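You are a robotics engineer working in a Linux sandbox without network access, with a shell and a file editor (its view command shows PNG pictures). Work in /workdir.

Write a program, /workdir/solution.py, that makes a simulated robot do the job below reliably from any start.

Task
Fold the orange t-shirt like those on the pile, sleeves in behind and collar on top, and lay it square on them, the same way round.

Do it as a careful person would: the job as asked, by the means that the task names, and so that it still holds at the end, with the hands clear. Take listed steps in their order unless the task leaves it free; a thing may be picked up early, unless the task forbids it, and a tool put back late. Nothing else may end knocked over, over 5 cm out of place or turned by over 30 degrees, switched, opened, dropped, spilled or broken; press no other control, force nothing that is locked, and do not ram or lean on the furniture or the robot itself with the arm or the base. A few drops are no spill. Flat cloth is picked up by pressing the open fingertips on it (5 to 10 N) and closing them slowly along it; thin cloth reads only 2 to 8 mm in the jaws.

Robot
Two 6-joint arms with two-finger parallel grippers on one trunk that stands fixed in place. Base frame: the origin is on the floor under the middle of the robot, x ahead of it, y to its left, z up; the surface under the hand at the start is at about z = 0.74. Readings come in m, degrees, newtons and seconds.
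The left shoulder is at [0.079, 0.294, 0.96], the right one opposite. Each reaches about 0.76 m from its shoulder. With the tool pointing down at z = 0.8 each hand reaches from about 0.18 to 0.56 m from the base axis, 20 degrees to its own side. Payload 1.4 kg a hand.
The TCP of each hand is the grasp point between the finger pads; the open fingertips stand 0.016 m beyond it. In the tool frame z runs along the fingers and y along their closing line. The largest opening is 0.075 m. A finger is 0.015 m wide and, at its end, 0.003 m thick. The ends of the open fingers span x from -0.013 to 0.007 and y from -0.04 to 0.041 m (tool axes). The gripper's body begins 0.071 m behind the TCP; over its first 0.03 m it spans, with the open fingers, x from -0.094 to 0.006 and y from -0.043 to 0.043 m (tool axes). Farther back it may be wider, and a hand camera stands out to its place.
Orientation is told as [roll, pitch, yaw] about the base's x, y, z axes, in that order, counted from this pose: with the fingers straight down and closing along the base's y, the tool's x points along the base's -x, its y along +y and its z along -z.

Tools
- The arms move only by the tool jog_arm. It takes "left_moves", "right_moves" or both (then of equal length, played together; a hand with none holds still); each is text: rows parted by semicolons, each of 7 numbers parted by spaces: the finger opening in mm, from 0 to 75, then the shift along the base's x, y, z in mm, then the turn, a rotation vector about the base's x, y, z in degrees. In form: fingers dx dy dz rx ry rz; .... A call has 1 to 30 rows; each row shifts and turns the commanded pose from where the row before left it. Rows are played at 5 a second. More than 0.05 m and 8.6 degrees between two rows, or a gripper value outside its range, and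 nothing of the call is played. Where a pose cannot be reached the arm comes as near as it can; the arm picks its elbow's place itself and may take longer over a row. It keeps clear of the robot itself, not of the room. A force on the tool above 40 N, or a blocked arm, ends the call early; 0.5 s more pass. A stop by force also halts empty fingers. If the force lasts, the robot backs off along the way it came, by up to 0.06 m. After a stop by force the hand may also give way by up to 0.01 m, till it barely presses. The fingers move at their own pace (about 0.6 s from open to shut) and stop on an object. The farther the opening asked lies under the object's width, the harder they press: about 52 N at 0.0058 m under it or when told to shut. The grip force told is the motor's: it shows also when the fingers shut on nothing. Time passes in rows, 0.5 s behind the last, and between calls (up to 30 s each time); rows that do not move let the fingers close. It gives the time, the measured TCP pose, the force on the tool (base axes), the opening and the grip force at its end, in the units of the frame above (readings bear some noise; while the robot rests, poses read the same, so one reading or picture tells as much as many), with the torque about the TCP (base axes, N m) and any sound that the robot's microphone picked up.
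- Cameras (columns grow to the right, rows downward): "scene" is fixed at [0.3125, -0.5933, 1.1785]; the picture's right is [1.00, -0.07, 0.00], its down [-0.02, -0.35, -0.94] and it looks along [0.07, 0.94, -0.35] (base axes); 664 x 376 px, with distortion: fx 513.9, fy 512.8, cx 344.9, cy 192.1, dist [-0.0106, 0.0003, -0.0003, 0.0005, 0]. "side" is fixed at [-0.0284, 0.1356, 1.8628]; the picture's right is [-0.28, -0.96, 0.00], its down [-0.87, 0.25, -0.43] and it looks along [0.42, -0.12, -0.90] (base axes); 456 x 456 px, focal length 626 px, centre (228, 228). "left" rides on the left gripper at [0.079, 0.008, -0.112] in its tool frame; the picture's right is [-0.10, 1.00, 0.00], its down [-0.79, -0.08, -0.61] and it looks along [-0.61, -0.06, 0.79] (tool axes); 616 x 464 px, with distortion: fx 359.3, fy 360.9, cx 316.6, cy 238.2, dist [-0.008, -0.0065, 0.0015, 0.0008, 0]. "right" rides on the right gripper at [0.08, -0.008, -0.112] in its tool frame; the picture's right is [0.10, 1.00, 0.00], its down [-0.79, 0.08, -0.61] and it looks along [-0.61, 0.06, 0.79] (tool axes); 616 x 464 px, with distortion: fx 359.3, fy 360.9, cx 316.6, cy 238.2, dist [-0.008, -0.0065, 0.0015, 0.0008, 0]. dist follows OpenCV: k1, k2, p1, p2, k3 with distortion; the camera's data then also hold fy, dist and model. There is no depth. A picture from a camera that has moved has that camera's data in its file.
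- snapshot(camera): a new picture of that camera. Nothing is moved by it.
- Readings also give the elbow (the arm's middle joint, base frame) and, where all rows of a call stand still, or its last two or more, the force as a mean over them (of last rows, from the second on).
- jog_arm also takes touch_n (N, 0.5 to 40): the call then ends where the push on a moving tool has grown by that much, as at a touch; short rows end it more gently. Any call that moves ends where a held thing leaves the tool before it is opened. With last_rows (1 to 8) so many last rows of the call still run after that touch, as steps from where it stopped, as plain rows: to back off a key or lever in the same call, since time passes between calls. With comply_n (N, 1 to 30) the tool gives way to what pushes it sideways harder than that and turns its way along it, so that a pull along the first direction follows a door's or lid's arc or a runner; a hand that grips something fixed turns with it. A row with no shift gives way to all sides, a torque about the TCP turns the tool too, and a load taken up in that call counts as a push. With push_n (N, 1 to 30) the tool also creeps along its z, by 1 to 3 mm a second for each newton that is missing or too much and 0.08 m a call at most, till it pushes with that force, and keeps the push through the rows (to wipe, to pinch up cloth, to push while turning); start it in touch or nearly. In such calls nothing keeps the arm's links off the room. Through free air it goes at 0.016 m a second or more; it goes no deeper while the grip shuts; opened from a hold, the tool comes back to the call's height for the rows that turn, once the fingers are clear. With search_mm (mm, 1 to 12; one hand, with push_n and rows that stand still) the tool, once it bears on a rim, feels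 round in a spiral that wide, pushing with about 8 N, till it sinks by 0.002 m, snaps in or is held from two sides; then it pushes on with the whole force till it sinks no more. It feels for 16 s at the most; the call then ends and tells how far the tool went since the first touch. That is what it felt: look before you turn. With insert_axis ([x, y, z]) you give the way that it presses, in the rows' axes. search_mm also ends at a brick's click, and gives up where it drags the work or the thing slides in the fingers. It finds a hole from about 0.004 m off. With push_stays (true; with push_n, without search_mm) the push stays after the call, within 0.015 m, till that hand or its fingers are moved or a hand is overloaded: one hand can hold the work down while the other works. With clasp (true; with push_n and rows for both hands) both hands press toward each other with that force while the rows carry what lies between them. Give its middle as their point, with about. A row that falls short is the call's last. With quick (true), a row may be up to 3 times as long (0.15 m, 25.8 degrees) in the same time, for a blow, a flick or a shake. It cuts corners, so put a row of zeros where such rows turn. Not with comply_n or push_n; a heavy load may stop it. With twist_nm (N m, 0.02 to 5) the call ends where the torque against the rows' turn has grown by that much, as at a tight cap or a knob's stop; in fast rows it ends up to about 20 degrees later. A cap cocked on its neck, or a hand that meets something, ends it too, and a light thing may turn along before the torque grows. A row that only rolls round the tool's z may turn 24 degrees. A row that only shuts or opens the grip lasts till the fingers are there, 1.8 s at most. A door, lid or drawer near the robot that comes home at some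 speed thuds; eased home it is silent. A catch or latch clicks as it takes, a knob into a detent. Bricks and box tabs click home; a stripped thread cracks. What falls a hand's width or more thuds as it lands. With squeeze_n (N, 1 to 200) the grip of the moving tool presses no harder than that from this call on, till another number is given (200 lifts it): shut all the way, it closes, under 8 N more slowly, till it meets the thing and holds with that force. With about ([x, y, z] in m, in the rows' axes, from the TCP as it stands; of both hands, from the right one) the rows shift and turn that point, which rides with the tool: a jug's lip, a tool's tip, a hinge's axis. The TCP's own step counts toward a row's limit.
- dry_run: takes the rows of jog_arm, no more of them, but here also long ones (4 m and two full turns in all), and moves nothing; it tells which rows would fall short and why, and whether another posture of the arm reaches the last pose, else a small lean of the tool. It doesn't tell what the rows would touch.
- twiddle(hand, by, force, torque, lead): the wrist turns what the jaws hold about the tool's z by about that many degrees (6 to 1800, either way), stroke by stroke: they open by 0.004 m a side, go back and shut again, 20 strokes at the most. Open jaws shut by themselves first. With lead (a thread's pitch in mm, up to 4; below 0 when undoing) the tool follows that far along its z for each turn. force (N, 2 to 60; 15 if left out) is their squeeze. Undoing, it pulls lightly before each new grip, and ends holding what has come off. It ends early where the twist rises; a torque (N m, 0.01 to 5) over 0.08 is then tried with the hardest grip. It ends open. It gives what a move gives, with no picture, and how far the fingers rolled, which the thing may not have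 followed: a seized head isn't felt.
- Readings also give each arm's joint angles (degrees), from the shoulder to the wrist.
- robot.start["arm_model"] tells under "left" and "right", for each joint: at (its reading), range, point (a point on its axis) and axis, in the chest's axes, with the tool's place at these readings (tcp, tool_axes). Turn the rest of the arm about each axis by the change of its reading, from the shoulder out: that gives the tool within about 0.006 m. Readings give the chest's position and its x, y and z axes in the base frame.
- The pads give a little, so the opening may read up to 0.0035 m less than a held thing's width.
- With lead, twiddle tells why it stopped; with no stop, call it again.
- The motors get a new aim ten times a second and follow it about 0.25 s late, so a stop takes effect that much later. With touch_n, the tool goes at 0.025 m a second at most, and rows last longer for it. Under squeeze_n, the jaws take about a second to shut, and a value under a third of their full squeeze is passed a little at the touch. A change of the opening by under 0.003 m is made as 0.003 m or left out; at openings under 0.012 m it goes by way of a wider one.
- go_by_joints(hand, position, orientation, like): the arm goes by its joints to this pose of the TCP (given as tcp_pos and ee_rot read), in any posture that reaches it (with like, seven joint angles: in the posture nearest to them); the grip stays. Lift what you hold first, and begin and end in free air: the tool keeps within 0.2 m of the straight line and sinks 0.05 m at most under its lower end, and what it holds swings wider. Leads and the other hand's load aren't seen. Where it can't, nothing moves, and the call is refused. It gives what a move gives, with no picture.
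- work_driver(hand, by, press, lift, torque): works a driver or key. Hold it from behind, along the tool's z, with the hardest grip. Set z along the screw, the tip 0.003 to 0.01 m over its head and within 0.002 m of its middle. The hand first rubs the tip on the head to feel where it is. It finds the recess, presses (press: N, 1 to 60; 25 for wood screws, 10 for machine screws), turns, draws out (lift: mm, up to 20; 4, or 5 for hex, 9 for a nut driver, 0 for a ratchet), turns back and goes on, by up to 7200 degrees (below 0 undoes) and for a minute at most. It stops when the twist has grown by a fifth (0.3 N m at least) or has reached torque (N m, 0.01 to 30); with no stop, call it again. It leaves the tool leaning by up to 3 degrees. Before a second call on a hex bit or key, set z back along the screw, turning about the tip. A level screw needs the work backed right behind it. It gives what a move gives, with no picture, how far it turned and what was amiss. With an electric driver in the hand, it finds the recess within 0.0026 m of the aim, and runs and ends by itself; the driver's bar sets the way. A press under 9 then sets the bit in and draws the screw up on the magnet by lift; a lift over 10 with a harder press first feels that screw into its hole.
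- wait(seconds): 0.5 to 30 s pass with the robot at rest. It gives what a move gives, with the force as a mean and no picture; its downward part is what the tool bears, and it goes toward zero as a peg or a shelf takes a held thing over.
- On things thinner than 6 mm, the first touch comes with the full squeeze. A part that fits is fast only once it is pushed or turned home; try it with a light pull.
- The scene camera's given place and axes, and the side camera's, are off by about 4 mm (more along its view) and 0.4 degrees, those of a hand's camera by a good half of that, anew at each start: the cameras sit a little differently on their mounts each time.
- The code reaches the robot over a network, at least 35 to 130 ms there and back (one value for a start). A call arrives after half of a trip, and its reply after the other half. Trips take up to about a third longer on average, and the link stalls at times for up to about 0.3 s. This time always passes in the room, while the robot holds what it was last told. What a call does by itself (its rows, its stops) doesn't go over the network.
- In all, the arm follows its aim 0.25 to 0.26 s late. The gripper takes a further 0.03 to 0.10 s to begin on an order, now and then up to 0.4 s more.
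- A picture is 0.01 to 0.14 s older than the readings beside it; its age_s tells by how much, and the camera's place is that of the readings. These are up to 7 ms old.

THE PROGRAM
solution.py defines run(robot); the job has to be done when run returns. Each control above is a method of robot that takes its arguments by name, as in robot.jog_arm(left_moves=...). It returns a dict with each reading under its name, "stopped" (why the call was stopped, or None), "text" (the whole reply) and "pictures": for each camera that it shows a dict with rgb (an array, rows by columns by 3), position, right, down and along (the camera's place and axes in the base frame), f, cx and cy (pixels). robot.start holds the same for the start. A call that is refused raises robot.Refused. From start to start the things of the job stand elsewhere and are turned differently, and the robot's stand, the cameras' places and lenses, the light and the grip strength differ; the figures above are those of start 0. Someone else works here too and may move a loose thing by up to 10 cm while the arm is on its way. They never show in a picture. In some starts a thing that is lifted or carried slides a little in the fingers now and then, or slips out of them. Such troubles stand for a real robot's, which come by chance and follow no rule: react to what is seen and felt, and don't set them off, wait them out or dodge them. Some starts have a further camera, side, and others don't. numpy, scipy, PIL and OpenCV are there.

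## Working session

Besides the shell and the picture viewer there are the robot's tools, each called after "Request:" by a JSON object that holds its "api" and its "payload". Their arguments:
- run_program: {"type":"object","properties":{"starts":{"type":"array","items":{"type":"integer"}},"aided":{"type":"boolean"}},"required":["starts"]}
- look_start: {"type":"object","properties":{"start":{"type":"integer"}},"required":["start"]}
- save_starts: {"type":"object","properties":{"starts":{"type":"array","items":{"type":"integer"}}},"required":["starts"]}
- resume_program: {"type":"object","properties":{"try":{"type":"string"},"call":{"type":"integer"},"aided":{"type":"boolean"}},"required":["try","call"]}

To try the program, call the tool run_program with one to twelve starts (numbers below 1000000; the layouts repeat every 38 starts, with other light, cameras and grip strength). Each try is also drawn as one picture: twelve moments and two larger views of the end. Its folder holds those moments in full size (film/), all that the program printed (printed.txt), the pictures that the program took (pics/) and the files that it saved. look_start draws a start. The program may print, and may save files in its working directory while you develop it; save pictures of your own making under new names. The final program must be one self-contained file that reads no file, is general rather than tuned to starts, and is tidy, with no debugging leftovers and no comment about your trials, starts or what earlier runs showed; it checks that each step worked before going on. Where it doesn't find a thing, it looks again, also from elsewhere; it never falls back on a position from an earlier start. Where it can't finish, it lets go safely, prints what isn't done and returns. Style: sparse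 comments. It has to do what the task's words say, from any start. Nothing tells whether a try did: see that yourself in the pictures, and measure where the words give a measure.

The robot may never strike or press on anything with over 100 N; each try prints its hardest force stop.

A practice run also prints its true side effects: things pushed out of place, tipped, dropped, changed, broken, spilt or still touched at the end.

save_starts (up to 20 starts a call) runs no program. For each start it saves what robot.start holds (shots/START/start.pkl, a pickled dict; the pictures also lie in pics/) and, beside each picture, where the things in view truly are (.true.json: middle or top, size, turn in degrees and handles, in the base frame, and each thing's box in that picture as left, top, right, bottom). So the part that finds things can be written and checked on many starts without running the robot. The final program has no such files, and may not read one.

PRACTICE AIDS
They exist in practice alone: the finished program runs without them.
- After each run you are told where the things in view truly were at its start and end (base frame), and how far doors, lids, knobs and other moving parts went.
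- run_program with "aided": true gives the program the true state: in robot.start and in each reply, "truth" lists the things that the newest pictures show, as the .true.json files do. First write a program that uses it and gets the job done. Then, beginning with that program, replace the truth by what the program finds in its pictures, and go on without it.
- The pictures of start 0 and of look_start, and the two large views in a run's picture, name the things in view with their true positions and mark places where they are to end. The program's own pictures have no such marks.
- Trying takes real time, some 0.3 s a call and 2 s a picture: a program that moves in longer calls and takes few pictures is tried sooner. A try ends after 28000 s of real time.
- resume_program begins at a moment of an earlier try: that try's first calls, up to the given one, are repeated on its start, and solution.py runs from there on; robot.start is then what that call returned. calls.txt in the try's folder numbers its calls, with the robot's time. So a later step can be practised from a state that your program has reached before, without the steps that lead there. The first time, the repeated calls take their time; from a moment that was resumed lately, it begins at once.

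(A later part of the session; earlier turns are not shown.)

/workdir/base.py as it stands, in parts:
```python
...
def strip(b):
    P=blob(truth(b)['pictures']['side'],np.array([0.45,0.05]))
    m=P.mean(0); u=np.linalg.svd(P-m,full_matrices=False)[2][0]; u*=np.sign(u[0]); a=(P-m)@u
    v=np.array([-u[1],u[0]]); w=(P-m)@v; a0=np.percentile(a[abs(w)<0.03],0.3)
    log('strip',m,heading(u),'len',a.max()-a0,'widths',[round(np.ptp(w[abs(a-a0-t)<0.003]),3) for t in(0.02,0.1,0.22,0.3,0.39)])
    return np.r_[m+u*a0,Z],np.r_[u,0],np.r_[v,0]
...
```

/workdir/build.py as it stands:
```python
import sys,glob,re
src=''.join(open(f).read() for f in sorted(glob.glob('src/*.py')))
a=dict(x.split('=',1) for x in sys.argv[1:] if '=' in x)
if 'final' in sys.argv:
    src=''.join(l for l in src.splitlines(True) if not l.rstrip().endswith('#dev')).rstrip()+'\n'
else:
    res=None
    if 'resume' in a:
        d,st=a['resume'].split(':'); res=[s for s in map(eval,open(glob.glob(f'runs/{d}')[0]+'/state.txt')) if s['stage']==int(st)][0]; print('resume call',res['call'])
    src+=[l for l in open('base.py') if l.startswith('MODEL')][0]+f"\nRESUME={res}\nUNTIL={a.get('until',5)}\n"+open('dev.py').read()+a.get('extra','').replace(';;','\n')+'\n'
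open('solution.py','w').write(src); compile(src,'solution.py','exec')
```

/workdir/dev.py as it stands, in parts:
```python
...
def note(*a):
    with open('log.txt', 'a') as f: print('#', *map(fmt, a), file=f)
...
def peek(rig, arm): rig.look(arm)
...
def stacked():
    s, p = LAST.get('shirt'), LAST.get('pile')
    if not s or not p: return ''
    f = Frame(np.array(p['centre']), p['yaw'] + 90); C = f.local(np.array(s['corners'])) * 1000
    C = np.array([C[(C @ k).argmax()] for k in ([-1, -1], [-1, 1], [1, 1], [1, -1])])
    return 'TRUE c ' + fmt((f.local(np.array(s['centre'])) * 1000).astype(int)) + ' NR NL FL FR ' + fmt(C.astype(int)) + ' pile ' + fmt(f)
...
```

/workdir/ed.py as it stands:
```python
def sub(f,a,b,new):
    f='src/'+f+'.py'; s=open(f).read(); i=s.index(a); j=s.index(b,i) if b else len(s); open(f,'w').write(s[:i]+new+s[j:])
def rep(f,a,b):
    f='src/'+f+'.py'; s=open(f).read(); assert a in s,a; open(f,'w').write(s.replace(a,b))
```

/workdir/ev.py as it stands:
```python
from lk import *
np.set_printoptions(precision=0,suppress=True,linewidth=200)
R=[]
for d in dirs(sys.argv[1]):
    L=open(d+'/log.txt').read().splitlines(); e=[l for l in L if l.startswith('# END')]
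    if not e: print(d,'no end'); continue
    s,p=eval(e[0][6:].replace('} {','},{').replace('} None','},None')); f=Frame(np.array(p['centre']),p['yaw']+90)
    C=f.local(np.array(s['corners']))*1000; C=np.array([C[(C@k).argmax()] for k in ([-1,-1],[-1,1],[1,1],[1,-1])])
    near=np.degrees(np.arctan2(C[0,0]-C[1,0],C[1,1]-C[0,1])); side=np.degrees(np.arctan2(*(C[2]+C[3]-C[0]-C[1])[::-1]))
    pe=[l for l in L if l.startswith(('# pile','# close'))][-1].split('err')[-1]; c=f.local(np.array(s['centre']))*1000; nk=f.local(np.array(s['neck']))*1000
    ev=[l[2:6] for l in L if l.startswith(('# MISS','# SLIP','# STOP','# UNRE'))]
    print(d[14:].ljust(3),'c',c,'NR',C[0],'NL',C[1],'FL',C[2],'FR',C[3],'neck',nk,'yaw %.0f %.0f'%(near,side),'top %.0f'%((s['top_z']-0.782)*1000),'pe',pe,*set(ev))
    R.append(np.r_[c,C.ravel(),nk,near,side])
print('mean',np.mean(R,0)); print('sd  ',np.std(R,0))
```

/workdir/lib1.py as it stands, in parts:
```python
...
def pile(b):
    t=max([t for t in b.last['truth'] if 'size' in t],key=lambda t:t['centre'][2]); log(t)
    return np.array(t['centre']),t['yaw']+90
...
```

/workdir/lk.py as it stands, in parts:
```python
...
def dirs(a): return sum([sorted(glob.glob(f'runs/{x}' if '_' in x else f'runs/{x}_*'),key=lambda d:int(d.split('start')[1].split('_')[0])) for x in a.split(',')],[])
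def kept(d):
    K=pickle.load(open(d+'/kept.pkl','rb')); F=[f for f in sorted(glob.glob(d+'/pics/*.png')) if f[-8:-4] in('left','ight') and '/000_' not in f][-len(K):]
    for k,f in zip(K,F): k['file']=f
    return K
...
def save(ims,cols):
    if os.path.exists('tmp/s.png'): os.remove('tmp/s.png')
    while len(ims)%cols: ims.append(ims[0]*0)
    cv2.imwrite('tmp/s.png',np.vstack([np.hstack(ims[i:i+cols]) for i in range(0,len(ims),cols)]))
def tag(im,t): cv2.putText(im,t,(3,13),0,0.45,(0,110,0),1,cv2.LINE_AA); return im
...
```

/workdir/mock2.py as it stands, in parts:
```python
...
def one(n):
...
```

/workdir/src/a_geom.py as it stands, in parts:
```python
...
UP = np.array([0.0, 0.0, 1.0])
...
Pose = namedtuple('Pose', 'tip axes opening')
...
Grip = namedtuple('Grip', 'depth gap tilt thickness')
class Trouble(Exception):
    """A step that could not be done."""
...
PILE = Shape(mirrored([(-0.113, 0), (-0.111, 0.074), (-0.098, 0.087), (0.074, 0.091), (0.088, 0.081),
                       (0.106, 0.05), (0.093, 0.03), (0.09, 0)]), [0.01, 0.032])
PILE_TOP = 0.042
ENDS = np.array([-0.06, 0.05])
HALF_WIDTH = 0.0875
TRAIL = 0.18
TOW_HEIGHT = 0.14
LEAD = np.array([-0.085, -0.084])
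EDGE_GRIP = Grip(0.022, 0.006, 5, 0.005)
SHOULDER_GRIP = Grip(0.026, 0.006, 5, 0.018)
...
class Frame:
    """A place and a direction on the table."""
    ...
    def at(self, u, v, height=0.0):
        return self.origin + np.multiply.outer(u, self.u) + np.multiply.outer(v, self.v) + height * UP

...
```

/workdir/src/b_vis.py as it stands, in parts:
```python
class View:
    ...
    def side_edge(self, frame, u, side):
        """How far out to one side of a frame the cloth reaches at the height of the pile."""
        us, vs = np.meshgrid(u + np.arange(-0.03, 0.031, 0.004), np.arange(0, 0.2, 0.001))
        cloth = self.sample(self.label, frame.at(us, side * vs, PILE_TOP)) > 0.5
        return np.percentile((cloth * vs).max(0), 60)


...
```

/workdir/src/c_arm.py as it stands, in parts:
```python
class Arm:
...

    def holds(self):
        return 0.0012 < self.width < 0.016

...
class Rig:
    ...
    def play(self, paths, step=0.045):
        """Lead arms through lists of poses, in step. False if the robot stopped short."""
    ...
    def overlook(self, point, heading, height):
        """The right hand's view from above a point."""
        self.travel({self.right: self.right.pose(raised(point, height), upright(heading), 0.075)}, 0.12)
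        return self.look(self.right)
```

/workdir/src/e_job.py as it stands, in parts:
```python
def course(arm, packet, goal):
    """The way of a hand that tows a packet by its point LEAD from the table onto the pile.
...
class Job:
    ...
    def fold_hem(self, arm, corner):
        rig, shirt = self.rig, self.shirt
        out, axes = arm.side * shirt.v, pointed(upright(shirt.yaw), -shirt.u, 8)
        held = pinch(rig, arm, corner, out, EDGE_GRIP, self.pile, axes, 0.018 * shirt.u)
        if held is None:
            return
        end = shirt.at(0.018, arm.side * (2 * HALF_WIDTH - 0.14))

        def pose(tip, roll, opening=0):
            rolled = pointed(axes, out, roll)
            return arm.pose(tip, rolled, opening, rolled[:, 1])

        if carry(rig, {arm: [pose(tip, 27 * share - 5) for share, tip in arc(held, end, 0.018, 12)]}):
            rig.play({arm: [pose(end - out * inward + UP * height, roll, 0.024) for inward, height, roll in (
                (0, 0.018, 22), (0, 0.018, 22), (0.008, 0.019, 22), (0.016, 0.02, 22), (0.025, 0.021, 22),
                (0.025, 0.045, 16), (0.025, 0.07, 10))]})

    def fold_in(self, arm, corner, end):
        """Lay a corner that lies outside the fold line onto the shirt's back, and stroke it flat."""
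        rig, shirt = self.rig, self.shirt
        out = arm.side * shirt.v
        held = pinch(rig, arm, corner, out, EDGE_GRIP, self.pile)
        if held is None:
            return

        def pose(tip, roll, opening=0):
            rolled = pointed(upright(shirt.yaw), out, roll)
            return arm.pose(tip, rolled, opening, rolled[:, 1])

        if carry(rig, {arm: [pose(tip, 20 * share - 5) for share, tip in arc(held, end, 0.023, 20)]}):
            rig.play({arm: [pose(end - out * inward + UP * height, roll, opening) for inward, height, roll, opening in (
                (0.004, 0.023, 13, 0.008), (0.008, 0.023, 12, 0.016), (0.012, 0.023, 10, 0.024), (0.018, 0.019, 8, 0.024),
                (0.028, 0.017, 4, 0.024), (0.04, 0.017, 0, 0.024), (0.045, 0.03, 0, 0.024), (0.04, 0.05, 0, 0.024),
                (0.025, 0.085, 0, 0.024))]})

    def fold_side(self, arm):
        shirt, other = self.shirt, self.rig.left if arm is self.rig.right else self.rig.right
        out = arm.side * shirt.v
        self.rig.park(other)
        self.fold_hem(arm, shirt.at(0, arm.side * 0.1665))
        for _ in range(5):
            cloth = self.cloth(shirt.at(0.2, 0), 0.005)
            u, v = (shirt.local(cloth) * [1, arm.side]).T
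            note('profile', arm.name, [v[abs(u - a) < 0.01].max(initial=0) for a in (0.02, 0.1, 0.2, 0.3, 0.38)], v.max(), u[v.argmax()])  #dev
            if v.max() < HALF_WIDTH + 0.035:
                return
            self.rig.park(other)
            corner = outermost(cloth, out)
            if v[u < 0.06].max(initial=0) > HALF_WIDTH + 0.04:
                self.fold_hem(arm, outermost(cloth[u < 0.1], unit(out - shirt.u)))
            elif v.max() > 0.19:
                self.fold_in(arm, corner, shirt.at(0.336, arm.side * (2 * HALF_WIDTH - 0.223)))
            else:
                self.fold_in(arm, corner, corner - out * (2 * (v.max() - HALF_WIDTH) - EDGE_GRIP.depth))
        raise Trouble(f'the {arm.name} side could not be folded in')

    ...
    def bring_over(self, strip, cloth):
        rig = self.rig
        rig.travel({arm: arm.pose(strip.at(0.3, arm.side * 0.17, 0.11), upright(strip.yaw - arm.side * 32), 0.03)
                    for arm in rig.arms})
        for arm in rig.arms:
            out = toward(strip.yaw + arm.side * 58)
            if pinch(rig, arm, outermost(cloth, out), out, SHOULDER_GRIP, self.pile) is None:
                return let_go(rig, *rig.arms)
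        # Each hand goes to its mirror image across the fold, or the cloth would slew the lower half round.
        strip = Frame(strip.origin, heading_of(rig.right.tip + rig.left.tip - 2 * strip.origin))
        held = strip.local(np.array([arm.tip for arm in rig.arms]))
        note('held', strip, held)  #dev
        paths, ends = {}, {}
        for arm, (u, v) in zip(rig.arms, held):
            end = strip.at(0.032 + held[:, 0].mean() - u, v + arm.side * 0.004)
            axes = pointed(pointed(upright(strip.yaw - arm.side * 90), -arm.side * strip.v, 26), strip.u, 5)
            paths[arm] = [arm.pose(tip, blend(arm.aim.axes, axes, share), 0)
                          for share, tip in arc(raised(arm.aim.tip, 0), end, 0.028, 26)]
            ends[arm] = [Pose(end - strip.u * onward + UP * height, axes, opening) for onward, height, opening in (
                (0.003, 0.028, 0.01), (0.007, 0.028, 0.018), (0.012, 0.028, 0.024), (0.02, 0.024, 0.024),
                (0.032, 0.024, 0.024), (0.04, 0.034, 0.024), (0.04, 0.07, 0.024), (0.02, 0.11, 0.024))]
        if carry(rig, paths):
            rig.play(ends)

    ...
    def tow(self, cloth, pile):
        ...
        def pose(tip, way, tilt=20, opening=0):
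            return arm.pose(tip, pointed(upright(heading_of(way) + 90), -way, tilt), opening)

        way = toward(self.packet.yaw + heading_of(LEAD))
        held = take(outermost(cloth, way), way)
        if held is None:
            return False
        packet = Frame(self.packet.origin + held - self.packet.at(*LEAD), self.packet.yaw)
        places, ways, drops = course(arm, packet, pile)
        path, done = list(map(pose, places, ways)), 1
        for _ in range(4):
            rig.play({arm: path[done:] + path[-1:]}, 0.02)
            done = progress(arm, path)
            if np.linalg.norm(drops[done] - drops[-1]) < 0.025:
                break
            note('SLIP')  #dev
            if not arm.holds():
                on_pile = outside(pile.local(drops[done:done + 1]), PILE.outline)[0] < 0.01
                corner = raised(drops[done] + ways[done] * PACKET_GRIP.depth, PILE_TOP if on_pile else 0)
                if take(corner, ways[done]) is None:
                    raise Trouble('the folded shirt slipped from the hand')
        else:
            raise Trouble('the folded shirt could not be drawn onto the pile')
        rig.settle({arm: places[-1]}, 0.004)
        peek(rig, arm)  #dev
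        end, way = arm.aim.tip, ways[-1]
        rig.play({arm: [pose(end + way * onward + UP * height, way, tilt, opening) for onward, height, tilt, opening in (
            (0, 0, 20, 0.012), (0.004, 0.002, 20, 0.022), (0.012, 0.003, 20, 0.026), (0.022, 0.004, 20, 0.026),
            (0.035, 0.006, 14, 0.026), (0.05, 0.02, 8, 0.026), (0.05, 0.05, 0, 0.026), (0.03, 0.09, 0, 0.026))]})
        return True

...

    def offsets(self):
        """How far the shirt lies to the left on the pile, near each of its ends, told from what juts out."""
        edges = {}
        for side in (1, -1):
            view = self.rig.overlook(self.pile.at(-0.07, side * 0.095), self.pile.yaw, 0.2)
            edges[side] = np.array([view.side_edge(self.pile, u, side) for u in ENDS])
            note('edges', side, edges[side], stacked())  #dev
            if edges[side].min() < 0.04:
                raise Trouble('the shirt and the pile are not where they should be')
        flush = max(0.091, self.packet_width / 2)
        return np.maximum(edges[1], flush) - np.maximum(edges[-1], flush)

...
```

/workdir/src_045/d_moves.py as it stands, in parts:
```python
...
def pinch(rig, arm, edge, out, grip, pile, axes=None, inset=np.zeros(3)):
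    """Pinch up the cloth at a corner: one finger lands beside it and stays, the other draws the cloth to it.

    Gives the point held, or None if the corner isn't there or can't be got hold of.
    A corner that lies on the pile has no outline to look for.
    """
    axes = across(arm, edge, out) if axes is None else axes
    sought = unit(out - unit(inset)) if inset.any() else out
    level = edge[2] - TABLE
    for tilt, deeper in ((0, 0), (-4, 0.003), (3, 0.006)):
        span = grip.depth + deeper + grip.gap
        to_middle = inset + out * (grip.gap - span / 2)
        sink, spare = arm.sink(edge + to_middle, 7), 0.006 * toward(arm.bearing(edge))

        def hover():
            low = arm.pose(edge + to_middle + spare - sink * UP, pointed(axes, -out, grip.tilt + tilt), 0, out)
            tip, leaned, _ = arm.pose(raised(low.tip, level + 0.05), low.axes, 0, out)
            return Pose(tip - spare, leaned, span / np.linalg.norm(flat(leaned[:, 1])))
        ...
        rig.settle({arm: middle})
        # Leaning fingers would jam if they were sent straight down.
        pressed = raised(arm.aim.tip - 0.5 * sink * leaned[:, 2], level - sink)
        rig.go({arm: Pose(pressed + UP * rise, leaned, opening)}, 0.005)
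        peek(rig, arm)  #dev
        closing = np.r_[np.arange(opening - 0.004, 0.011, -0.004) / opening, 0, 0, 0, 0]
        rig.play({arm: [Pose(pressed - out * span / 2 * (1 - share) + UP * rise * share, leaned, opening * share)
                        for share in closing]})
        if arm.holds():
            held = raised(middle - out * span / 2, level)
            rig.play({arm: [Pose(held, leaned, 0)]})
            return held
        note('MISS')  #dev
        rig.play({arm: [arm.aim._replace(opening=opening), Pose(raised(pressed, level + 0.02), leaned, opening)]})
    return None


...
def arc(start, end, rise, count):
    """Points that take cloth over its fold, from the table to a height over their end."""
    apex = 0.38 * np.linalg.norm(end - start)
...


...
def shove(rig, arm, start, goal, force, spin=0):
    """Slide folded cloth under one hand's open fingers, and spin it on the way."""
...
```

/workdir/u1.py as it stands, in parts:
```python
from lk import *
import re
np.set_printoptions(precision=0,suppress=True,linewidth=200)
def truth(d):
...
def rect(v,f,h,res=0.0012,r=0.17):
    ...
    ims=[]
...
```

View /workdir/tmp/s.png

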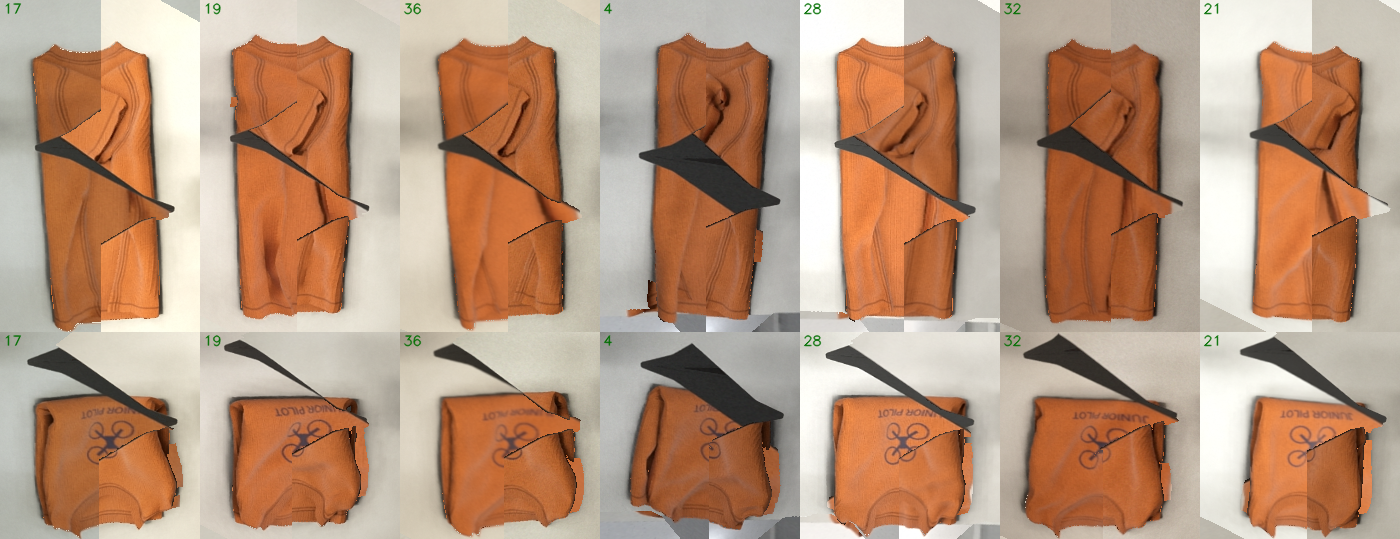

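```bash
cd /workdir && cat > p.py <<'E'
from ed import *
rep('a_geom', "HALF_WIDTH = 0.0875", "HALF_WIDTH = 0.085")
rep('a_geom', "EDGE_GRIP = Grip(0.022, 0.006, 5, 0.005)", "HEM_GRIP = Grip(0.025, 0.005, 3, 0.005)\nSLEEVE_GRIP = Grip(0.022, 0.006, 5, 0.005)")
rep('a_geom', "PILE_TOP = 0.042\n", "PILE_TOP = 0.042\nPILE_WIDTH = 0.189\nTRUNK = 0.224\n")
rep('e_job', "pinch(rig, arm, corner, out, EDGE_GRIP, self.pile, axes,", "pinch(rig, arm, corner, out, HEM_GRIP, self.pile, axes,")
rep('e_job', "EDGE_GRIP", "SLEEVE_GRIP")
rep('e_job', "2 * HALF_WIDTH - 0.14)", "2 * HALF_WIDTH - 0.138)")
rep('c_arm', """    def holds(self):
        return 0.0012 < self.width < 0.016""", """    def holds(self, least=0.0007):
        return least < self.width < 0.016""")
rep('d_moves', "for tilt, deeper in ((0, 0), (-4, 0.003), (3, 0.006)):", "for tilt, deeper, firm in ((0, 0, 0.0018), (-3, 0.003, 0.0015), (3, 0.006, 0.001)):")
rep('d_moves', "        if arm.holds():\n            held", "        if arm.holds(firm):\n            held")
rep('e_job', """            rig.play({arm: [pose(end - out * inward + UP * height, roll, opening) for inward, height, roll, opening in (
                (0.004, 0.023, 13, 0.008), (0.008, 0.023, 12, 0.016), (0.012, 0.023, 10, 0.024), (0.018, 0.019, 8, 0.024),
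                (0.028, 0.017, 4, 0.024), (0.04, 0.017, 0, 0.024), (0.045, 0.03, 0, 0.024), (0.04, 0.05, 0, 0.024),
                (0.025, 0.085, 0, 0.024))]})""", """            peek(rig, arm)  #dev
            rig.play({arm: [pose(end - out * inward + UP * height, roll, opening) for inward, height, roll, opening in (
                (0.004, 0.025, 13, 0.008), (0.008, 0.025, 12, 0.016), (0.012, 0.025, 10, 0.024), (0.02, 0.023, 8, 0.024),
                (0.03, 0.023, 4, 0.024), (0.038, 0.03, 0, 0.024), (0.035, 0.05, 0, 0.024), (0.02, 0.085, 0, 0.024))]})""")
rep('e_job', "arc(held, end, 0.023, 20)", "arc(held, end, 0.025, 20)")
rep('e_job', "shirt.at(0.336, arm.side * (2 * HALF_WIDTH - 0.223))", "shirt.at(0.336, arm.side * (2 * HALF_WIDTH - 0.225) + 0.004)")
rep('e_job', """            ends[arm] = [Pose(end - strip.u * onward + UP * height, axes, opening) for onward, height, opening in (
                (0.003, 0.028, 0.01), (0.007, 0.028, 0.018), (0.012, 0.028, 0.024), (0.02, 0.024, 0.024),
                (0.032, 0.024, 0.024), (0.04, 0.034, 0.024), (0.04, 0.07, 0.024), (0.02, 0.11, 0.024))]
""", """            stroke = strip.u * np.clip(end[0] - TRUNK, 0, 0.04)
            ends[arm] = [Pose(end - stroke * share + UP * height, axes, opening) for share, height, opening in (
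                (0.1, 0.028, 0.01), (0.2, 0.028, 0.018), (0.3, 0.028, 0.024), (0.5, 0.024, 0.024),
                (0.8, 0.024, 0.024), (1, 0.034, 0.024), (1, 0.07, 0.024), (0.5, 0.11, 0.024))]
""")
rep('e_job', "        places, ways, drops = course(arm, packet, pile)\n", """        goal = Frame(pile.at(-0.007, -0.002 - 0.6 * np.clip(self.packet_width - PILE_WIDTH, -0.02, 0.02)), pile.yaw)
        places, ways, drops = course(arm, packet, goal)
""")
sub('e_job', "    def offsets(self):", "\n\ndef run", '''    def overhang(self):
        """How far the shirt juts out at the sides, and how far it lies to the left, near each end of the pile."""
        edges = []
        for side in (1, -1):
            view = self.rig.overlook(self.pile.at(-0.07, side * PILE_WIDTH / 2), self.pile.yaw, 0.2)
            edges.append([view.side_edge(self.pile, u, side) for u in ENDS])
            note('edges', side, edges[-1], stacked())  #dev
        edges = np.array(edges)
        if edges.min() < 0.04:
            raise Trouble('the shirt and the pile are not where they should be')
        # An edge that lies within the pile's outline doesn't show, so it is told from the opposite one.
        left, right = np.where(edges > PILE_WIDTH / 2 + 0.004, edges, np.minimum(edges, self.packet_width - edges[::-1]))
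        return edges.max() - PILE_WIDTH / 2, (left - right) / 2

    def square(self):
        """Slide the shirt on the pile while it juts out on one side and sliding helps."""
        jut, offsets = self.overhang()
        for _ in range(3):
            if jut < 0.011 or abs(offsets).max() < 0.006:
                break
            u = np.average(ENDS, weights=offsets ** 2)
            aside = np.interp(u, ENDS, offsets)
            start = self.pile.at(u, np.clip(aside - np.copysign(0.03, aside), -0.04, 0.04), PILE_TOP + 0.006)
            shove(self.rig, self.rig.right, start, start - self.pile.v * (aside + np.copysign(0.008, aside)), 12)
            before, (jut, offsets) = jut, self.overhang()
            if jut > before - 0.003:
                break
        if jut > 0.025:
            raise Trouble('the shirt still juts out over the pile')
''')
E
python3 p.py; python3 build.py; python3 mock2.py 0 1 2 3 37 | grep -v camera | tail
```

```text
0 sim 211 calls 134 pics 50 cpu 4 []
1 sim 228 calls 143 pics 52 cpu 4 []
2 sim 209 calls 134 pics 50 cpu 4 []
3 sim 208 calls 134 pics 50 cpu 4 []
37 sim 228 calls 143 pics 52 cpu 4 []
```

Request:
{"api": "run_program", "payload": {"starts": [0,1,2,3,4,5,6,7,13,15,22,37], "aided": true}}

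```text
start 0: the program ran to its end; ended at 283 s after 189 calls; force stops 0; side effects: none; picture: runs/047_start0/film.png
truly, at the start (base frame, m): orange t-shirt middle [0.538, 0.072, 0.742], its own corners (two of the hem, then the upper outer ends) [[0.327, -0.12, 0.742], [0.289, 0.211, 0.742], [0.624, 0.335, 0.743], [0.68, -0.166, 0.743]], the middle of its top edge [0.74, 0.094, 0.742], 100% lying open; folded orange t-shirt middle [0.42, -0.393, 0.771], turned -118.0 degrees; folded orange t-shirt middle [0.428, -0.39, 0.75], turned -120.0 degrees
truly, at the end (base frame, m): orange t-shirt middle [0.394, -0.386, 0.793], its own corners (two of the hem, then the upper outer ends) [[0.492, -0.405, 0.792], [0.468, -0.428, 0.79], [0.401, -0.381, 0.786], [0.407, -0.447, 0.795]], the middle of its top edge [0.498, -0.423, 0.788], 26% lying open; folded orange t-shirt middle [0.421, -0.39, 0.771], turned -119.0 degrees; folded orange t-shirt middle [0.43, -0.386, 0.75], turned -121.0 degrees

start 1: the program ran to its end; ended at 288 s after 186 calls; force stops 0; side effects: none; picture: runs/047_start1/film.png
truly, at the start (base frame, m): orange t-shirt middle [0.514, 0.113, 0.742], its own corners (two of the hem, then the upper outer ends) [[0.315, -0.091, 0.742], [0.257, 0.237, 0.742], [0.584, 0.382, 0.743], [0.671, -0.116, 0.743]], the middle of its top edge [0.714, 0.148, 0.742], 100% lying open; folded orange t-shirt middle [0.421, -0.3, 0.771], turned -105.0 degrees; folded orange t-shirt middle [0.431, -0.3, 0.75], turned -108.0 degrees
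truly, at the end (base frame, m): orange t-shirt middle [0.409, -0.298, 0.793], its own corners (two of the hem, then the upper outer ends) [[0.507, -0.299, 0.791], [0.495, -0.333, 0.791], [0.442, -0.256, 0.791], [0.431, -0.347, 0.796]], the middle of its top edge [0.518, -0.314, 0.786], 27% lying open; folded orange t-shirt middle [0.421, -0.301, 0.771], turned -105.0 degrees; folded orange t-shirt middle [0.431, -0.3, 0.75], turned -108.0 degrees

start 2: the program ran to its end; ended at 249 s after 170 calls; force stops 0; side effects: none; picture: runs/047_start2/film.png
truly, at the start (base frame, m): orange t-shirt middle [0.523, -0.023, 0.742], its own corners (two of the hem, then the upper outer ends) [[0.297, -0.196, 0.742], [0.287, 0.137, 0.742], [0.63, 0.233, 0.743], [0.645, -0.272, 0.743]], the middle of its top edge [0.726, -0.017, 0.742], 100% lying open; folded orange t-shirt middle [0.468, -0.493, 0.771], turned -95.0 degrees; folded orange t-shirt middle [0.478, -0.494, 0.75], turned -98.0 degrees
truly, at the end (base frame, m): orange t-shirt middle [0.456, -0.493, 0.794], its own corners (two of the hem, then the upper outer ends) [[0.546, -0.475, 0.79], [0.561, -0.502, 0.796], [0.459, -0.45, 0.79], [0.495, -0.541, 0.795]], the middle of its top edge [0.56, -0.497, 0.798], 25% lying open; folded orange t-shirt middle [0.468, -0.493, 0.771], turned -95.0 degrees; folded orange t-shirt middle [0.478, -0.494, 0.75], turned -98.0 degrees

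start 3: the program ran to its end; ended at 336 s after 221 calls; force stops 0; side effects: none; picture: runs/047_start3/film.png
truly, at the start (base frame, m): orange t-shirt middle [0.431, -0.034, 0.742], its own corners (two of the hem, then the upper outer ends) [[0.189, -0.185, 0.742], [0.211, 0.147, 0.742], [0.563, 0.21, 0.743], [0.528, -0.294, 0.743]], the middle of its top edge [0.633, -0.048, 0.742], 100% lying open; folded orange t-shirt middle [0.403, -0.506, 0.771], turned -88.0 degrees; folded orange t-shirt middle [0.413, -0.502, 0.75], turned -91.0 degrees
truly, at the end (base frame, m): orange t-shirt middle [0.385, -0.511, 0.794], its own corners (two of the hem, then the upper outer ends) [[0.478, -0.493, 0.791], [0.462, -0.522, 0.788], [0.393, -0.498, 0.788], [0.423, -0.544, 0.795]], the middle of its top edge [0.492, -0.482, 0.789], 27% lying open; folded orange t-shirt middle [0.403, -0.507, 0.771], turned -89.0 degrees; folded orange t-shirt middle [0.413, -0.502, 0.75], turned -91.0 degrees

start 4: the program ran to its end; ended at 242 s after 162 calls; force stops 0; side effects: none; picture: runs/047_start4/film.png
truly, at the start (base frame, m): orange t-shirt middle [0.538, -0.002, 0.742], its own corners (two of the hem, then the upper outer ends) [[0.315, -0.179, 0.742], [0.299, 0.154, 0.742], [0.641, 0.256, 0.743], [0.665, -0.248, 0.743]], the middle of its top edge [0.741, 0.008, 0.742], 100% lying open; folded orange t-shirt middle [0.452, -0.438, 0.771], turned -91.0 degrees; folded orange t-shirt middle [0.462, -0.436, 0.75], turned -93.0 degrees
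truly, at the end (base frame, m): orange t-shirt middle [0.44, -0.44, 0.793], its own corners (two of the hem, then the upper outer ends) [[0.538, -0.413, 0.792], [0.528, -0.456, 0.79], [0.475, -0.381, 0.795], [0.471, -0.478, 0.795]], the middle of its top edge [0.542, -0.424, 0.792], 27% lying open; folded orange t-shirt middle [0.452, -0.438, 0.771], turned -91.0 degrees; folded orange t-shirt middle [0.462, -0.436, 0.75], turned -93.0 degrees

start 5: the program ran to its end; ended at 247 s after 165 calls; force stops 0; side effects: none; picture: runs/047_start5/film.png
truly, at the start (base frame, m): orange t-shirt middle [0.481, -0.034, 0.742], its own corners (two of the hem, then the upper outer ends) [[0.234, -0.175, 0.742], [0.268, 0.156, 0.742], [0.621, 0.206, 0.743], [0.569, -0.296, 0.743]], the middle of its top edge [0.683, -0.054, 0.742], 100% lying open; folded orange t-shirt middle [0.47, -0.453, 0.771], turned -89.0 degrees; folded orange t-shirt middle [0.48, -0.449, 0.75], turned -92.0 degrees
truly, at the end (base frame, m): orange t-shirt middle [0.455, -0.457, 0.794], its own corners (two of the hem, then the upper outer ends) [[0.569, -0.455, 0.796], [0.558, -0.466, 0.796], [0.452, -0.418, 0.796], [0.476, -0.507, 0.797]], the middle of its top edge [0.548, -0.45, 0.796], 26% lying open; folded orange t-shirt middle [0.47, -0.453, 0.771], turned -89.0 degrees; folded orange t-shirt middle [0.48, -0.449, 0.75], turned -92.0 degrees

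start 6: the program ran to its end; ended at 245 s after 154 calls; force stops 0; side effects: none; picture: runs/047_start6/film.png
truly, at the start (base frame, m): orange t-shirt middle [0.546, -0.097, 0.742], its own corners (two of the hem, then the upper outer ends) [[0.371, -0.323, 0.742], [0.277, -0.003, 0.742], [0.584, 0.177, 0.743], [0.728, -0.307, 0.743]], the middle of its top edge [0.74, -0.04, 0.742], 100% lying open; folded orange t-shirt middle [0.511, -0.57, 0.771], turned -114.0 degrees; folded orange t-shirt middle [0.52, -0.565, 0.75], turned -116.0 degrees
truly, at the end (base frame, m): orange t-shirt middle [0.507, -0.576, 0.795], its own corners (two of the hem, then the upper outer ends) [[0.616, -0.609, 0.792], [0.603, -0.638, 0.793], [0.498, -0.55, 0.795], [0.509, -0.629, 0.795]], the middle of its top edge [0.593, -0.617, 0.789], 26% lying open; folded orange t-shirt middle [0.511, -0.57, 0.771], turned -114.0 degrees; folded orange t-shirt middle [0.52, -0.565, 0.75], turned -116.0 degrees

start 7: the program ran to its end; ended at 256 s after 169 calls; force stops 0; side effects: none; picture: runs/047_start7/film.png
truly, at the start (base frame, m): orange t-shirt middle [0.523, -0.089, 0.742], its own corners (two of the hem, then the upper outer ends) [[0.347, -0.314, 0.742], [0.254, 0.006, 0.742], [0.563, 0.185, 0.743], [0.703, -0.3, 0.743]], the middle of its top edge [0.718, -0.033, 0.742], 100% lying open; folded orange t-shirt middle [0.501, -0.569, 0.771], turned -75.0 degrees; folded orange t-shirt middle [0.511, -0.557, 0.75], turned -77.0 degrees
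truly, at the end (base frame, m): orange t-shirt middle [0.506, -0.565, 0.793], its own corners (two of the hem, then the upper outer ends) [[0.604, -0.526, 0.798], [0.603, -0.546, 0.793], [0.522, -0.521, 0.79], [0.546, -0.603, 0.795]], the middle of its top edge [0.606, -0.534, 0.802], 26% lying open; folded orange t-shirt middle [0.501, -0.568, 0.771], turned -75.0 degrees; folded orange t-shirt middle [0.511, -0.557, 0.75], turned -77.0 degrees

start 13: the program ran to its end; ended at 249 s after 163 calls; force stops 0; side effects: none; picture: runs/047_start13/film.png
truly, at the start (base frame, m): orange t-shirt middle [0.474, 0.11, 0.742], its own corners (two of the hem, then the upper outer ends) [[0.248, -0.064, 0.742], [0.237, 0.269, 0.742], [0.581, 0.366, 0.743], [0.597, -0.138, 0.743]], the middle of its top edge [0.677, 0.117, 0.742], 100% lying open; folded orange t-shirt middle [0.47, -0.344, 0.771], turned -79.0 degrees; folded orange t-shirt middle [0.481, -0.332, 0.75], turned -82.0 degrees
truly, at the end (base frame, m): orange t-shirt middle [0.454, -0.337, 0.794], its own corners (two of the hem, then the upper outer ends) [[0.529, -0.295, 0.791], [0.537, -0.322, 0.791], [0.453, -0.286, 0.791], [0.489, -0.373, 0.795]], the middle of its top edge [0.56, -0.297, 0.783], 26% lying open; folded orange t-shirt middle [0.47, -0.344, 0.771], turned -79.0 degrees; folded orange t-shirt middle [0.481, -0.332, 0.75], turned -82.0 degrees

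start 15: the program ran to its end; ended at 268 s after 174 calls; force stops 0; side effects: none; picture: runs/047_start15/film.png
truly, at the start (base frame, m): orange t-shirt middle [0.436, 0.065, 0.742], its own corners (two of the hem, then the upper outer ends) [[0.224, -0.126, 0.742], [0.188, 0.206, 0.742], [0.523, 0.328, 0.743], [0.577, -0.174, 0.743]], the middle of its top edge [0.638, 0.086, 0.742], 100% lying open; folded orange t-shirt middle [0.377, -0.415, 0.771], turned -111.0 degrees; folded orange t-shirt middle [0.387, -0.412, 0.75], turned -114.0 degrees
truly, at the end (base frame, m): orange t-shirt middle [0.37, -0.415, 0.793], its own corners (two of the hem, then the upper outer ends) [[0.482, -0.414, 0.791], [0.473, -0.452, 0.793], [0.407, -0.369, 0.792], [0.385, -0.468, 0.795]], the middle of its top edge [0.462, -0.441, 0.794], 28% lying open; folded orange t-shirt middle [0.377, -0.415, 0.771], turned -111.0 degrees; folded orange t-shirt middle [0.387, -0.412, 0.75], turned -114.0 degrees

start 22: the program ran to its end; ended at 233 s after 152 calls; force stops 0; side effects: none; picture: runs/047_start22/film.png
truly, at the start (base frame, m): orange t-shirt middle [0.51, -0.018, 0.742], its own corners (two of the hem, then the upper outer ends) [[0.264, -0.161, 0.742], [0.296, 0.17, 0.742], [0.648, 0.223, 0.743], [0.6, -0.28, 0.743]], the middle of its top edge [0.712, -0.037, 0.742], 100% lying open; folded orange t-shirt middle [0.506, -0.468, 0.771], turned -90.0 degrees; folded orange t-shirt middle [0.516, -0.465, 0.75], turned -92.0 degrees
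truly, at the end (base frame, m): orange t-shirt middle [0.499, -0.469, 0.794], its own corners (two of the hem, then the upper outer ends) [[0.607, -0.436, 0.791], [0.609, -0.471, 0.794], [0.513, -0.491, 0.791], [0.528, -0.515, 0.795]], the middle of its top edge [0.594, -0.462, 0.791], 28% lying open; folded orange t-shirt middle [0.506, -0.468, 0.771], turned -90.0 degrees; folded orange t-shirt middle [0.516, -0.465, 0.75], turned -92.0 degrees

start 37: the program ran to its end; ended at 362 s after 238 calls; force stops 0; side effects: none; picture: runs/047_start37/film.png
truly, at the start (base frame, m): orange t-shirt middle [0.55, 0.126, 0.742], its own corners (two of the hem, then the upper outer ends) [[0.345, -0.072, 0.742], [0.297, 0.257, 0.742], [0.627, 0.392, 0.743], [0.7, -0.107, 0.743]], the middle of its top edge [0.751, 0.155, 0.742], 100% lying open; folded orange t-shirt middle [0.452, -0.298, 0.771], turned -99.0 degrees; folded orange t-shirt middle [0.462, -0.302, 0.75], turned -101.0 degrees
truly, at the end (base frame, m): orange t-shirt middle [0.445, -0.3, 0.793], its own corners (two of the hem, then the upper outer ends) [[0.55, -0.295, 0.791], [0.533, -0.355, 0.79], [0.452, -0.285, 0.791], [0.451, -0.321, 0.793]], the middle of its top edge [0.554, -0.309, 0.792], 29% lying open; folded orange t-shirt middle [0.453, -0.3, 0.771], turned -99.0 degrees; folded orange t-shirt middle [0.462, -0.302, 0.75], turned -101.0 degrees
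```

```bash
cd /workdir && cat > top1.py <<'E'
from u1 import *
ims=[]
for d in dirs(sys.argv[1]):
    s,f,est,L=truth(d); k=kept(d)[-3]
    im,px=rect(view(k),est,0.058)
    cv2.polylines(im,[px(est.at(*PILE.outline.T))],True,(255,0,0),1)
    ims.append(tag(im,d[14:]))
save(ims,4)
E
python3 ev.py 047; python3 v5.py 047; for d in runs/047_*; do grep -B1 -E '^# (STOP|SLIP|MISS)' $d/log.txt | grep -v -E '^--|AIM|# SLIP|# MISS' | sed "s/hand out of reach, approached as far as the arm can//; s/^/${d:14} /" | cut -c1-120; done; cat runs/047_*/printed.txt; python3 top1.py 047
```

```text
0   c [-26. -10.] NR [-105. -106.] NL [-135.   49.] FL [64. 88.] FR [ 92. -68.] neck [83.  8.] yaw 11 11 top 33 pe  [0.2 4.1 2.9]
1   c [-12.  -0.] NR [-103.  -93.] NL [-116.   76.] FL [86. 93.] FR [ 98. -85.] neck [97. 13.] yaw 4 4 top 32 pe  [ 2.3 -0.4  2. ]
2   c [-12.  -1.] NR [-98. -90.] NL [-120.   68.] FL [87. 89.] FR [ 98. -81.] neck [92.  4.] yaw 8 4 top 36 pe  [  3.8 -12.5   1.5]
3   c [-18.  -4.] NR [-102.  -98.] NL [-124.   57.] FL [ 58. 109.] FR [ 88. -82.] neck [89. 23.] yaw 8 10 top 38 pe  [ 1.2 -6.3  0.7] MISS STOP
4   c [-12.  -2.] NR [-94. -97.] NL [-117.   62.] FL [90. 95.] FR [104. -78.] neck [90. 16.] yaw 8 7 top 37 pe  [10.4 -7.4  1.8]
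5   c [-15.  -4.] NR [-108.  -83.] NL [-105.   81.] FL [100.  80.] FR [106. -81.] neck [78.  2.] yaw -1 0 top 34 pe  [ 9.4 10.7  1.2]
6   c [-1. -7.] NR [-90. -93.] NL [-99.  73.] FL [121.  72.] FR [113. -90.] neck [ 94. -10.] yaw 3 0 top 48 pe  [12.4 -7.4  0.9]
7   c [6. 2.] NR [-91. -79.] NL [-95.  79.] FL [109.  91.] FR [104. -86.] neck [110.   6.] yaw 1 1 top 32 pe  [ 5.6 -1.6  1. ]
13  c [-14.  10.] NR [-102.  -87.] NL [-120.   83.] FL [ 87. 101.] FR [106. -48.] neck [97. 29.] yaw 6 8 top 35 pe  [2.8 1.6 2.4]
15  c [-7. -3.] NR [-87. -95.] NL [-113.   67.] FL [102. 106.] FR [119. -67.] neck [89.  6.] yaw 9 9 top 36 pe  [ 4.2 -8.7 -0.5] MISS
22  c [-7. -1.] NR [-98. -90.] NL [-103.   70.] FL [110.  99.] FR [117. -72.] neck [88.  6.] yaw 2 6 top 38 pe  [ 4.7 -9.1  1.5]
37  c [-8. -1.] NR [ -88. -103.] NL [-107.   80.] FL [98. 86.] FR [ 95. -95.] neck [101.   7.] yaw 6 2 top 35 pe  [ 4.7 -1.8  1.5] MISS STOP
mean [ -11.   -2.  -97.  -93. -113.   70.   93.   92.  103.  -78.   92.    9.    6.    5.]
sd   [ 8.  5.  7.  7. 11. 10. 18. 10.  9. 12.  8. 10.  4.  4.]
0   strip 0.430 0.169 fold 0.221 0.190 | <0.362 -0.064 131.0> 0.205 0.187 err [ 1.3  3.6 -0.2]
     L 0.089 0.114 R 0.087 0.085 c [-30 4]  [[-107 -95] [-136 58] [50 116] [76 -71]] 2
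1   strip 0.421 0.168 fold 0.221 0.188 | <0.362 0.007 116.5> 0.206 0.189 err [ 2.5 -0.1  0.2]
     L 0.093 0.110 R 0.092 0.088 c [-15 5]  [[-102 -92] [-118 74] [84 94] [97 -65]] 1
2   strip 0.429 0.157 fold 0.210 0.177 | <0.389 -0.054 107.0> 0.203 0.184 err [ 7.3 -1.3  5.7]
     L 0.095 0.107 R 0.093 0.092 c [-14 3]  [[-97 -86] [-123 68] [85 91] [97 -70]] 1
3   strip 0.431 0.161 fold 0.201 0.197 | <0.378 -0.057 97.5> 0.213 0.192 err [ 6.1 -3.9 -2.8] STOP  AIM [ MISS MISS
     L 0.093 0.120 R 0.102 0.091 c [-18 1]  [[-100 -93] [-123 60] [54 120] [88 -76]] 3
4   strip 0.433 0.158 fold 0.220 0.184 | <0.381 -0.051 105.0> 0.203 0.194 err [5.3 0.5 4.1]
     L 0.096 0.107 R 0.106 0.095 c [-11 -2]  [[-94 -96] [-117 61] [90 94] [104 -78]] 1
5   strip 0.432 0.164 fold 0.216 0.181 | <0.348 -0.064 131.5> 0.216 0.184 err [9.9 5.6 1.7]
     L 0.088 0.088 R 0.107 0.102 c [-18 -20]  [[-108 -103] [-112 59] [99 64] [105 -88]] 1
6   strip 0.424 0.165 fold 0.211 0.187 | <0.373 -0.053 106.5> 0.221 0.174 err [8.9 4.3 6.6] SHORT SHORT SHORT SHORT SHORT SHORT SHORT SHORT SHORT SHORT
     L 0.094 0.092 R 0.097 0.096 c [-1 -7]  [[-90 -92] [-99 72] [121 71] [113 -89]] 0
7   strip 0.427 0.165 fold 0.212 0.181 | <0.374 -0.056 98.5> 0.216 0.176 err [-1.2  6.9  2.3]
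     L 0.094 0.094 R 0.110 0.108 c [3 -10]  [[-92 -92] [-100 67] [105 83] [102 -99]] 1
13  strip 0.431 0.146 fold 0.223 0.174 | <0.359 -0.034 104.5> 0.219 0.176 err [ 9.  11.7  6.8]
     L 0.097 0.105 R 0.088 0.089 c [-14 9]  [[-101 -87] [-120 83] [86 101] [105 -48]] 0
15  strip 0.420 0.174 fold 0.210 0.186 | <0.376 -0.051 109.0> 0.228 0.178 err [8.1 1.2 7. ] MISS
     L 0.093 0.100 R 0.106 0.096 c [-5 -7]  [[-86 -96] [-113 56] [101 104] [119 -67]] 1
22  strip 0.426 0.164 fold 0.208 0.183 | <0.386 -0.050 105.5> 0.219 0.182 err [10.3  1.9  3.2]
     L 0.094 0.099 R 0.100 0.094 c [-7 0]  [[-98 -90] [-102 69] [109 99] [117 -71]] 0
37  strip 0.422 0.179 fold 0.209 0.211 | <0.410 -0.001 98.0> 0.210 0.203 err [3.3 0.1 1.4] SHORT SHORT SHORT SHORT SHORT SHORT SHORT SHORT SHORT SHORT SHORT SHORT SHORT SHORT MISS STOP  AIM [ SHORT SHORT MISS STOP  AIM [ SHORT SHORT MISS SHORT SHORT SHORT SHORT MISS SHORT SHORT
     L 0.101 0.121 R 0.103 0.092 c [-8 5]  [[-85 -102] [-112 82] [65 116] [99 -86]] 1
15 139 207.4 pinch take r [0.459 -0.118 0.718] err [16 -3 26] [13 -8 63] F [ 8  0 10] w 0.0017
3 20 24.1 ease_off drag l [0.549 0.133 0.804] err [  5  -4 -51] [ -1 -10 -20] F [-10   3   1] w 0.0705
3 # STOP ["right row 3 (row 3: the arm can't take that pose from this posture; short by 0.005 m and 0.0 degrees)"] None
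3 118 167.9 pinch bring_over l [0.619 0.068 0.718] err [25 -2 34] [ -4 -40 -30] F [3 0 6] w 0.0015
3 125 177.7 pinch bring_over l [0.616 0.065 0.718] err [26 -2 35] [ -1 -40 -30] F [5 0 6] w 0.0015
37 124 177.8 pinch bring_over l [0.680 0.081 0.718] err [30 -4 38] [ 22 -50 -51] F [ 7 -1  4] w 0.0017
37 125 179.7 pinch bring_over l [0.690 0.093 0.760] err [ 26 -15   3] [ 24 -51 -52] F [1 0 1] w 0.0325
37 # STOP ["left row 1 (row 1: the arm can't take that pose from this posture; short by 0.0 m and 7.0 degrees)"] None
37 135 192.1 pinch bring_over l [0.685 0.083 0.718] err [30 -6 40] [ 32 -55 -57] F [ 5 -1  4] w 0.0014
37 136 194.0 pinch bring_over l [0.696 0.097 0.760] err [ 25 -19   6] [ 34 -56 -59] F [0 1 0] w 0.0353
37 # STOP ["left row 1 (row 1: the arm can't take that pose from this posture; short by 0.0 m and 7.0 degrees)"] None
37 144 204.5 pinch bring_over l [0.675 0.079 0.718] err [34  3 46] [ 39 -60 -67] F [ 5 -1  8] w 0.0008
37 171 239.5 pinch bring_over l [0.687 0.079 0.718] err [32  6 46] [ 45 -58 -70] F [4 0 9] w 0.0008
```

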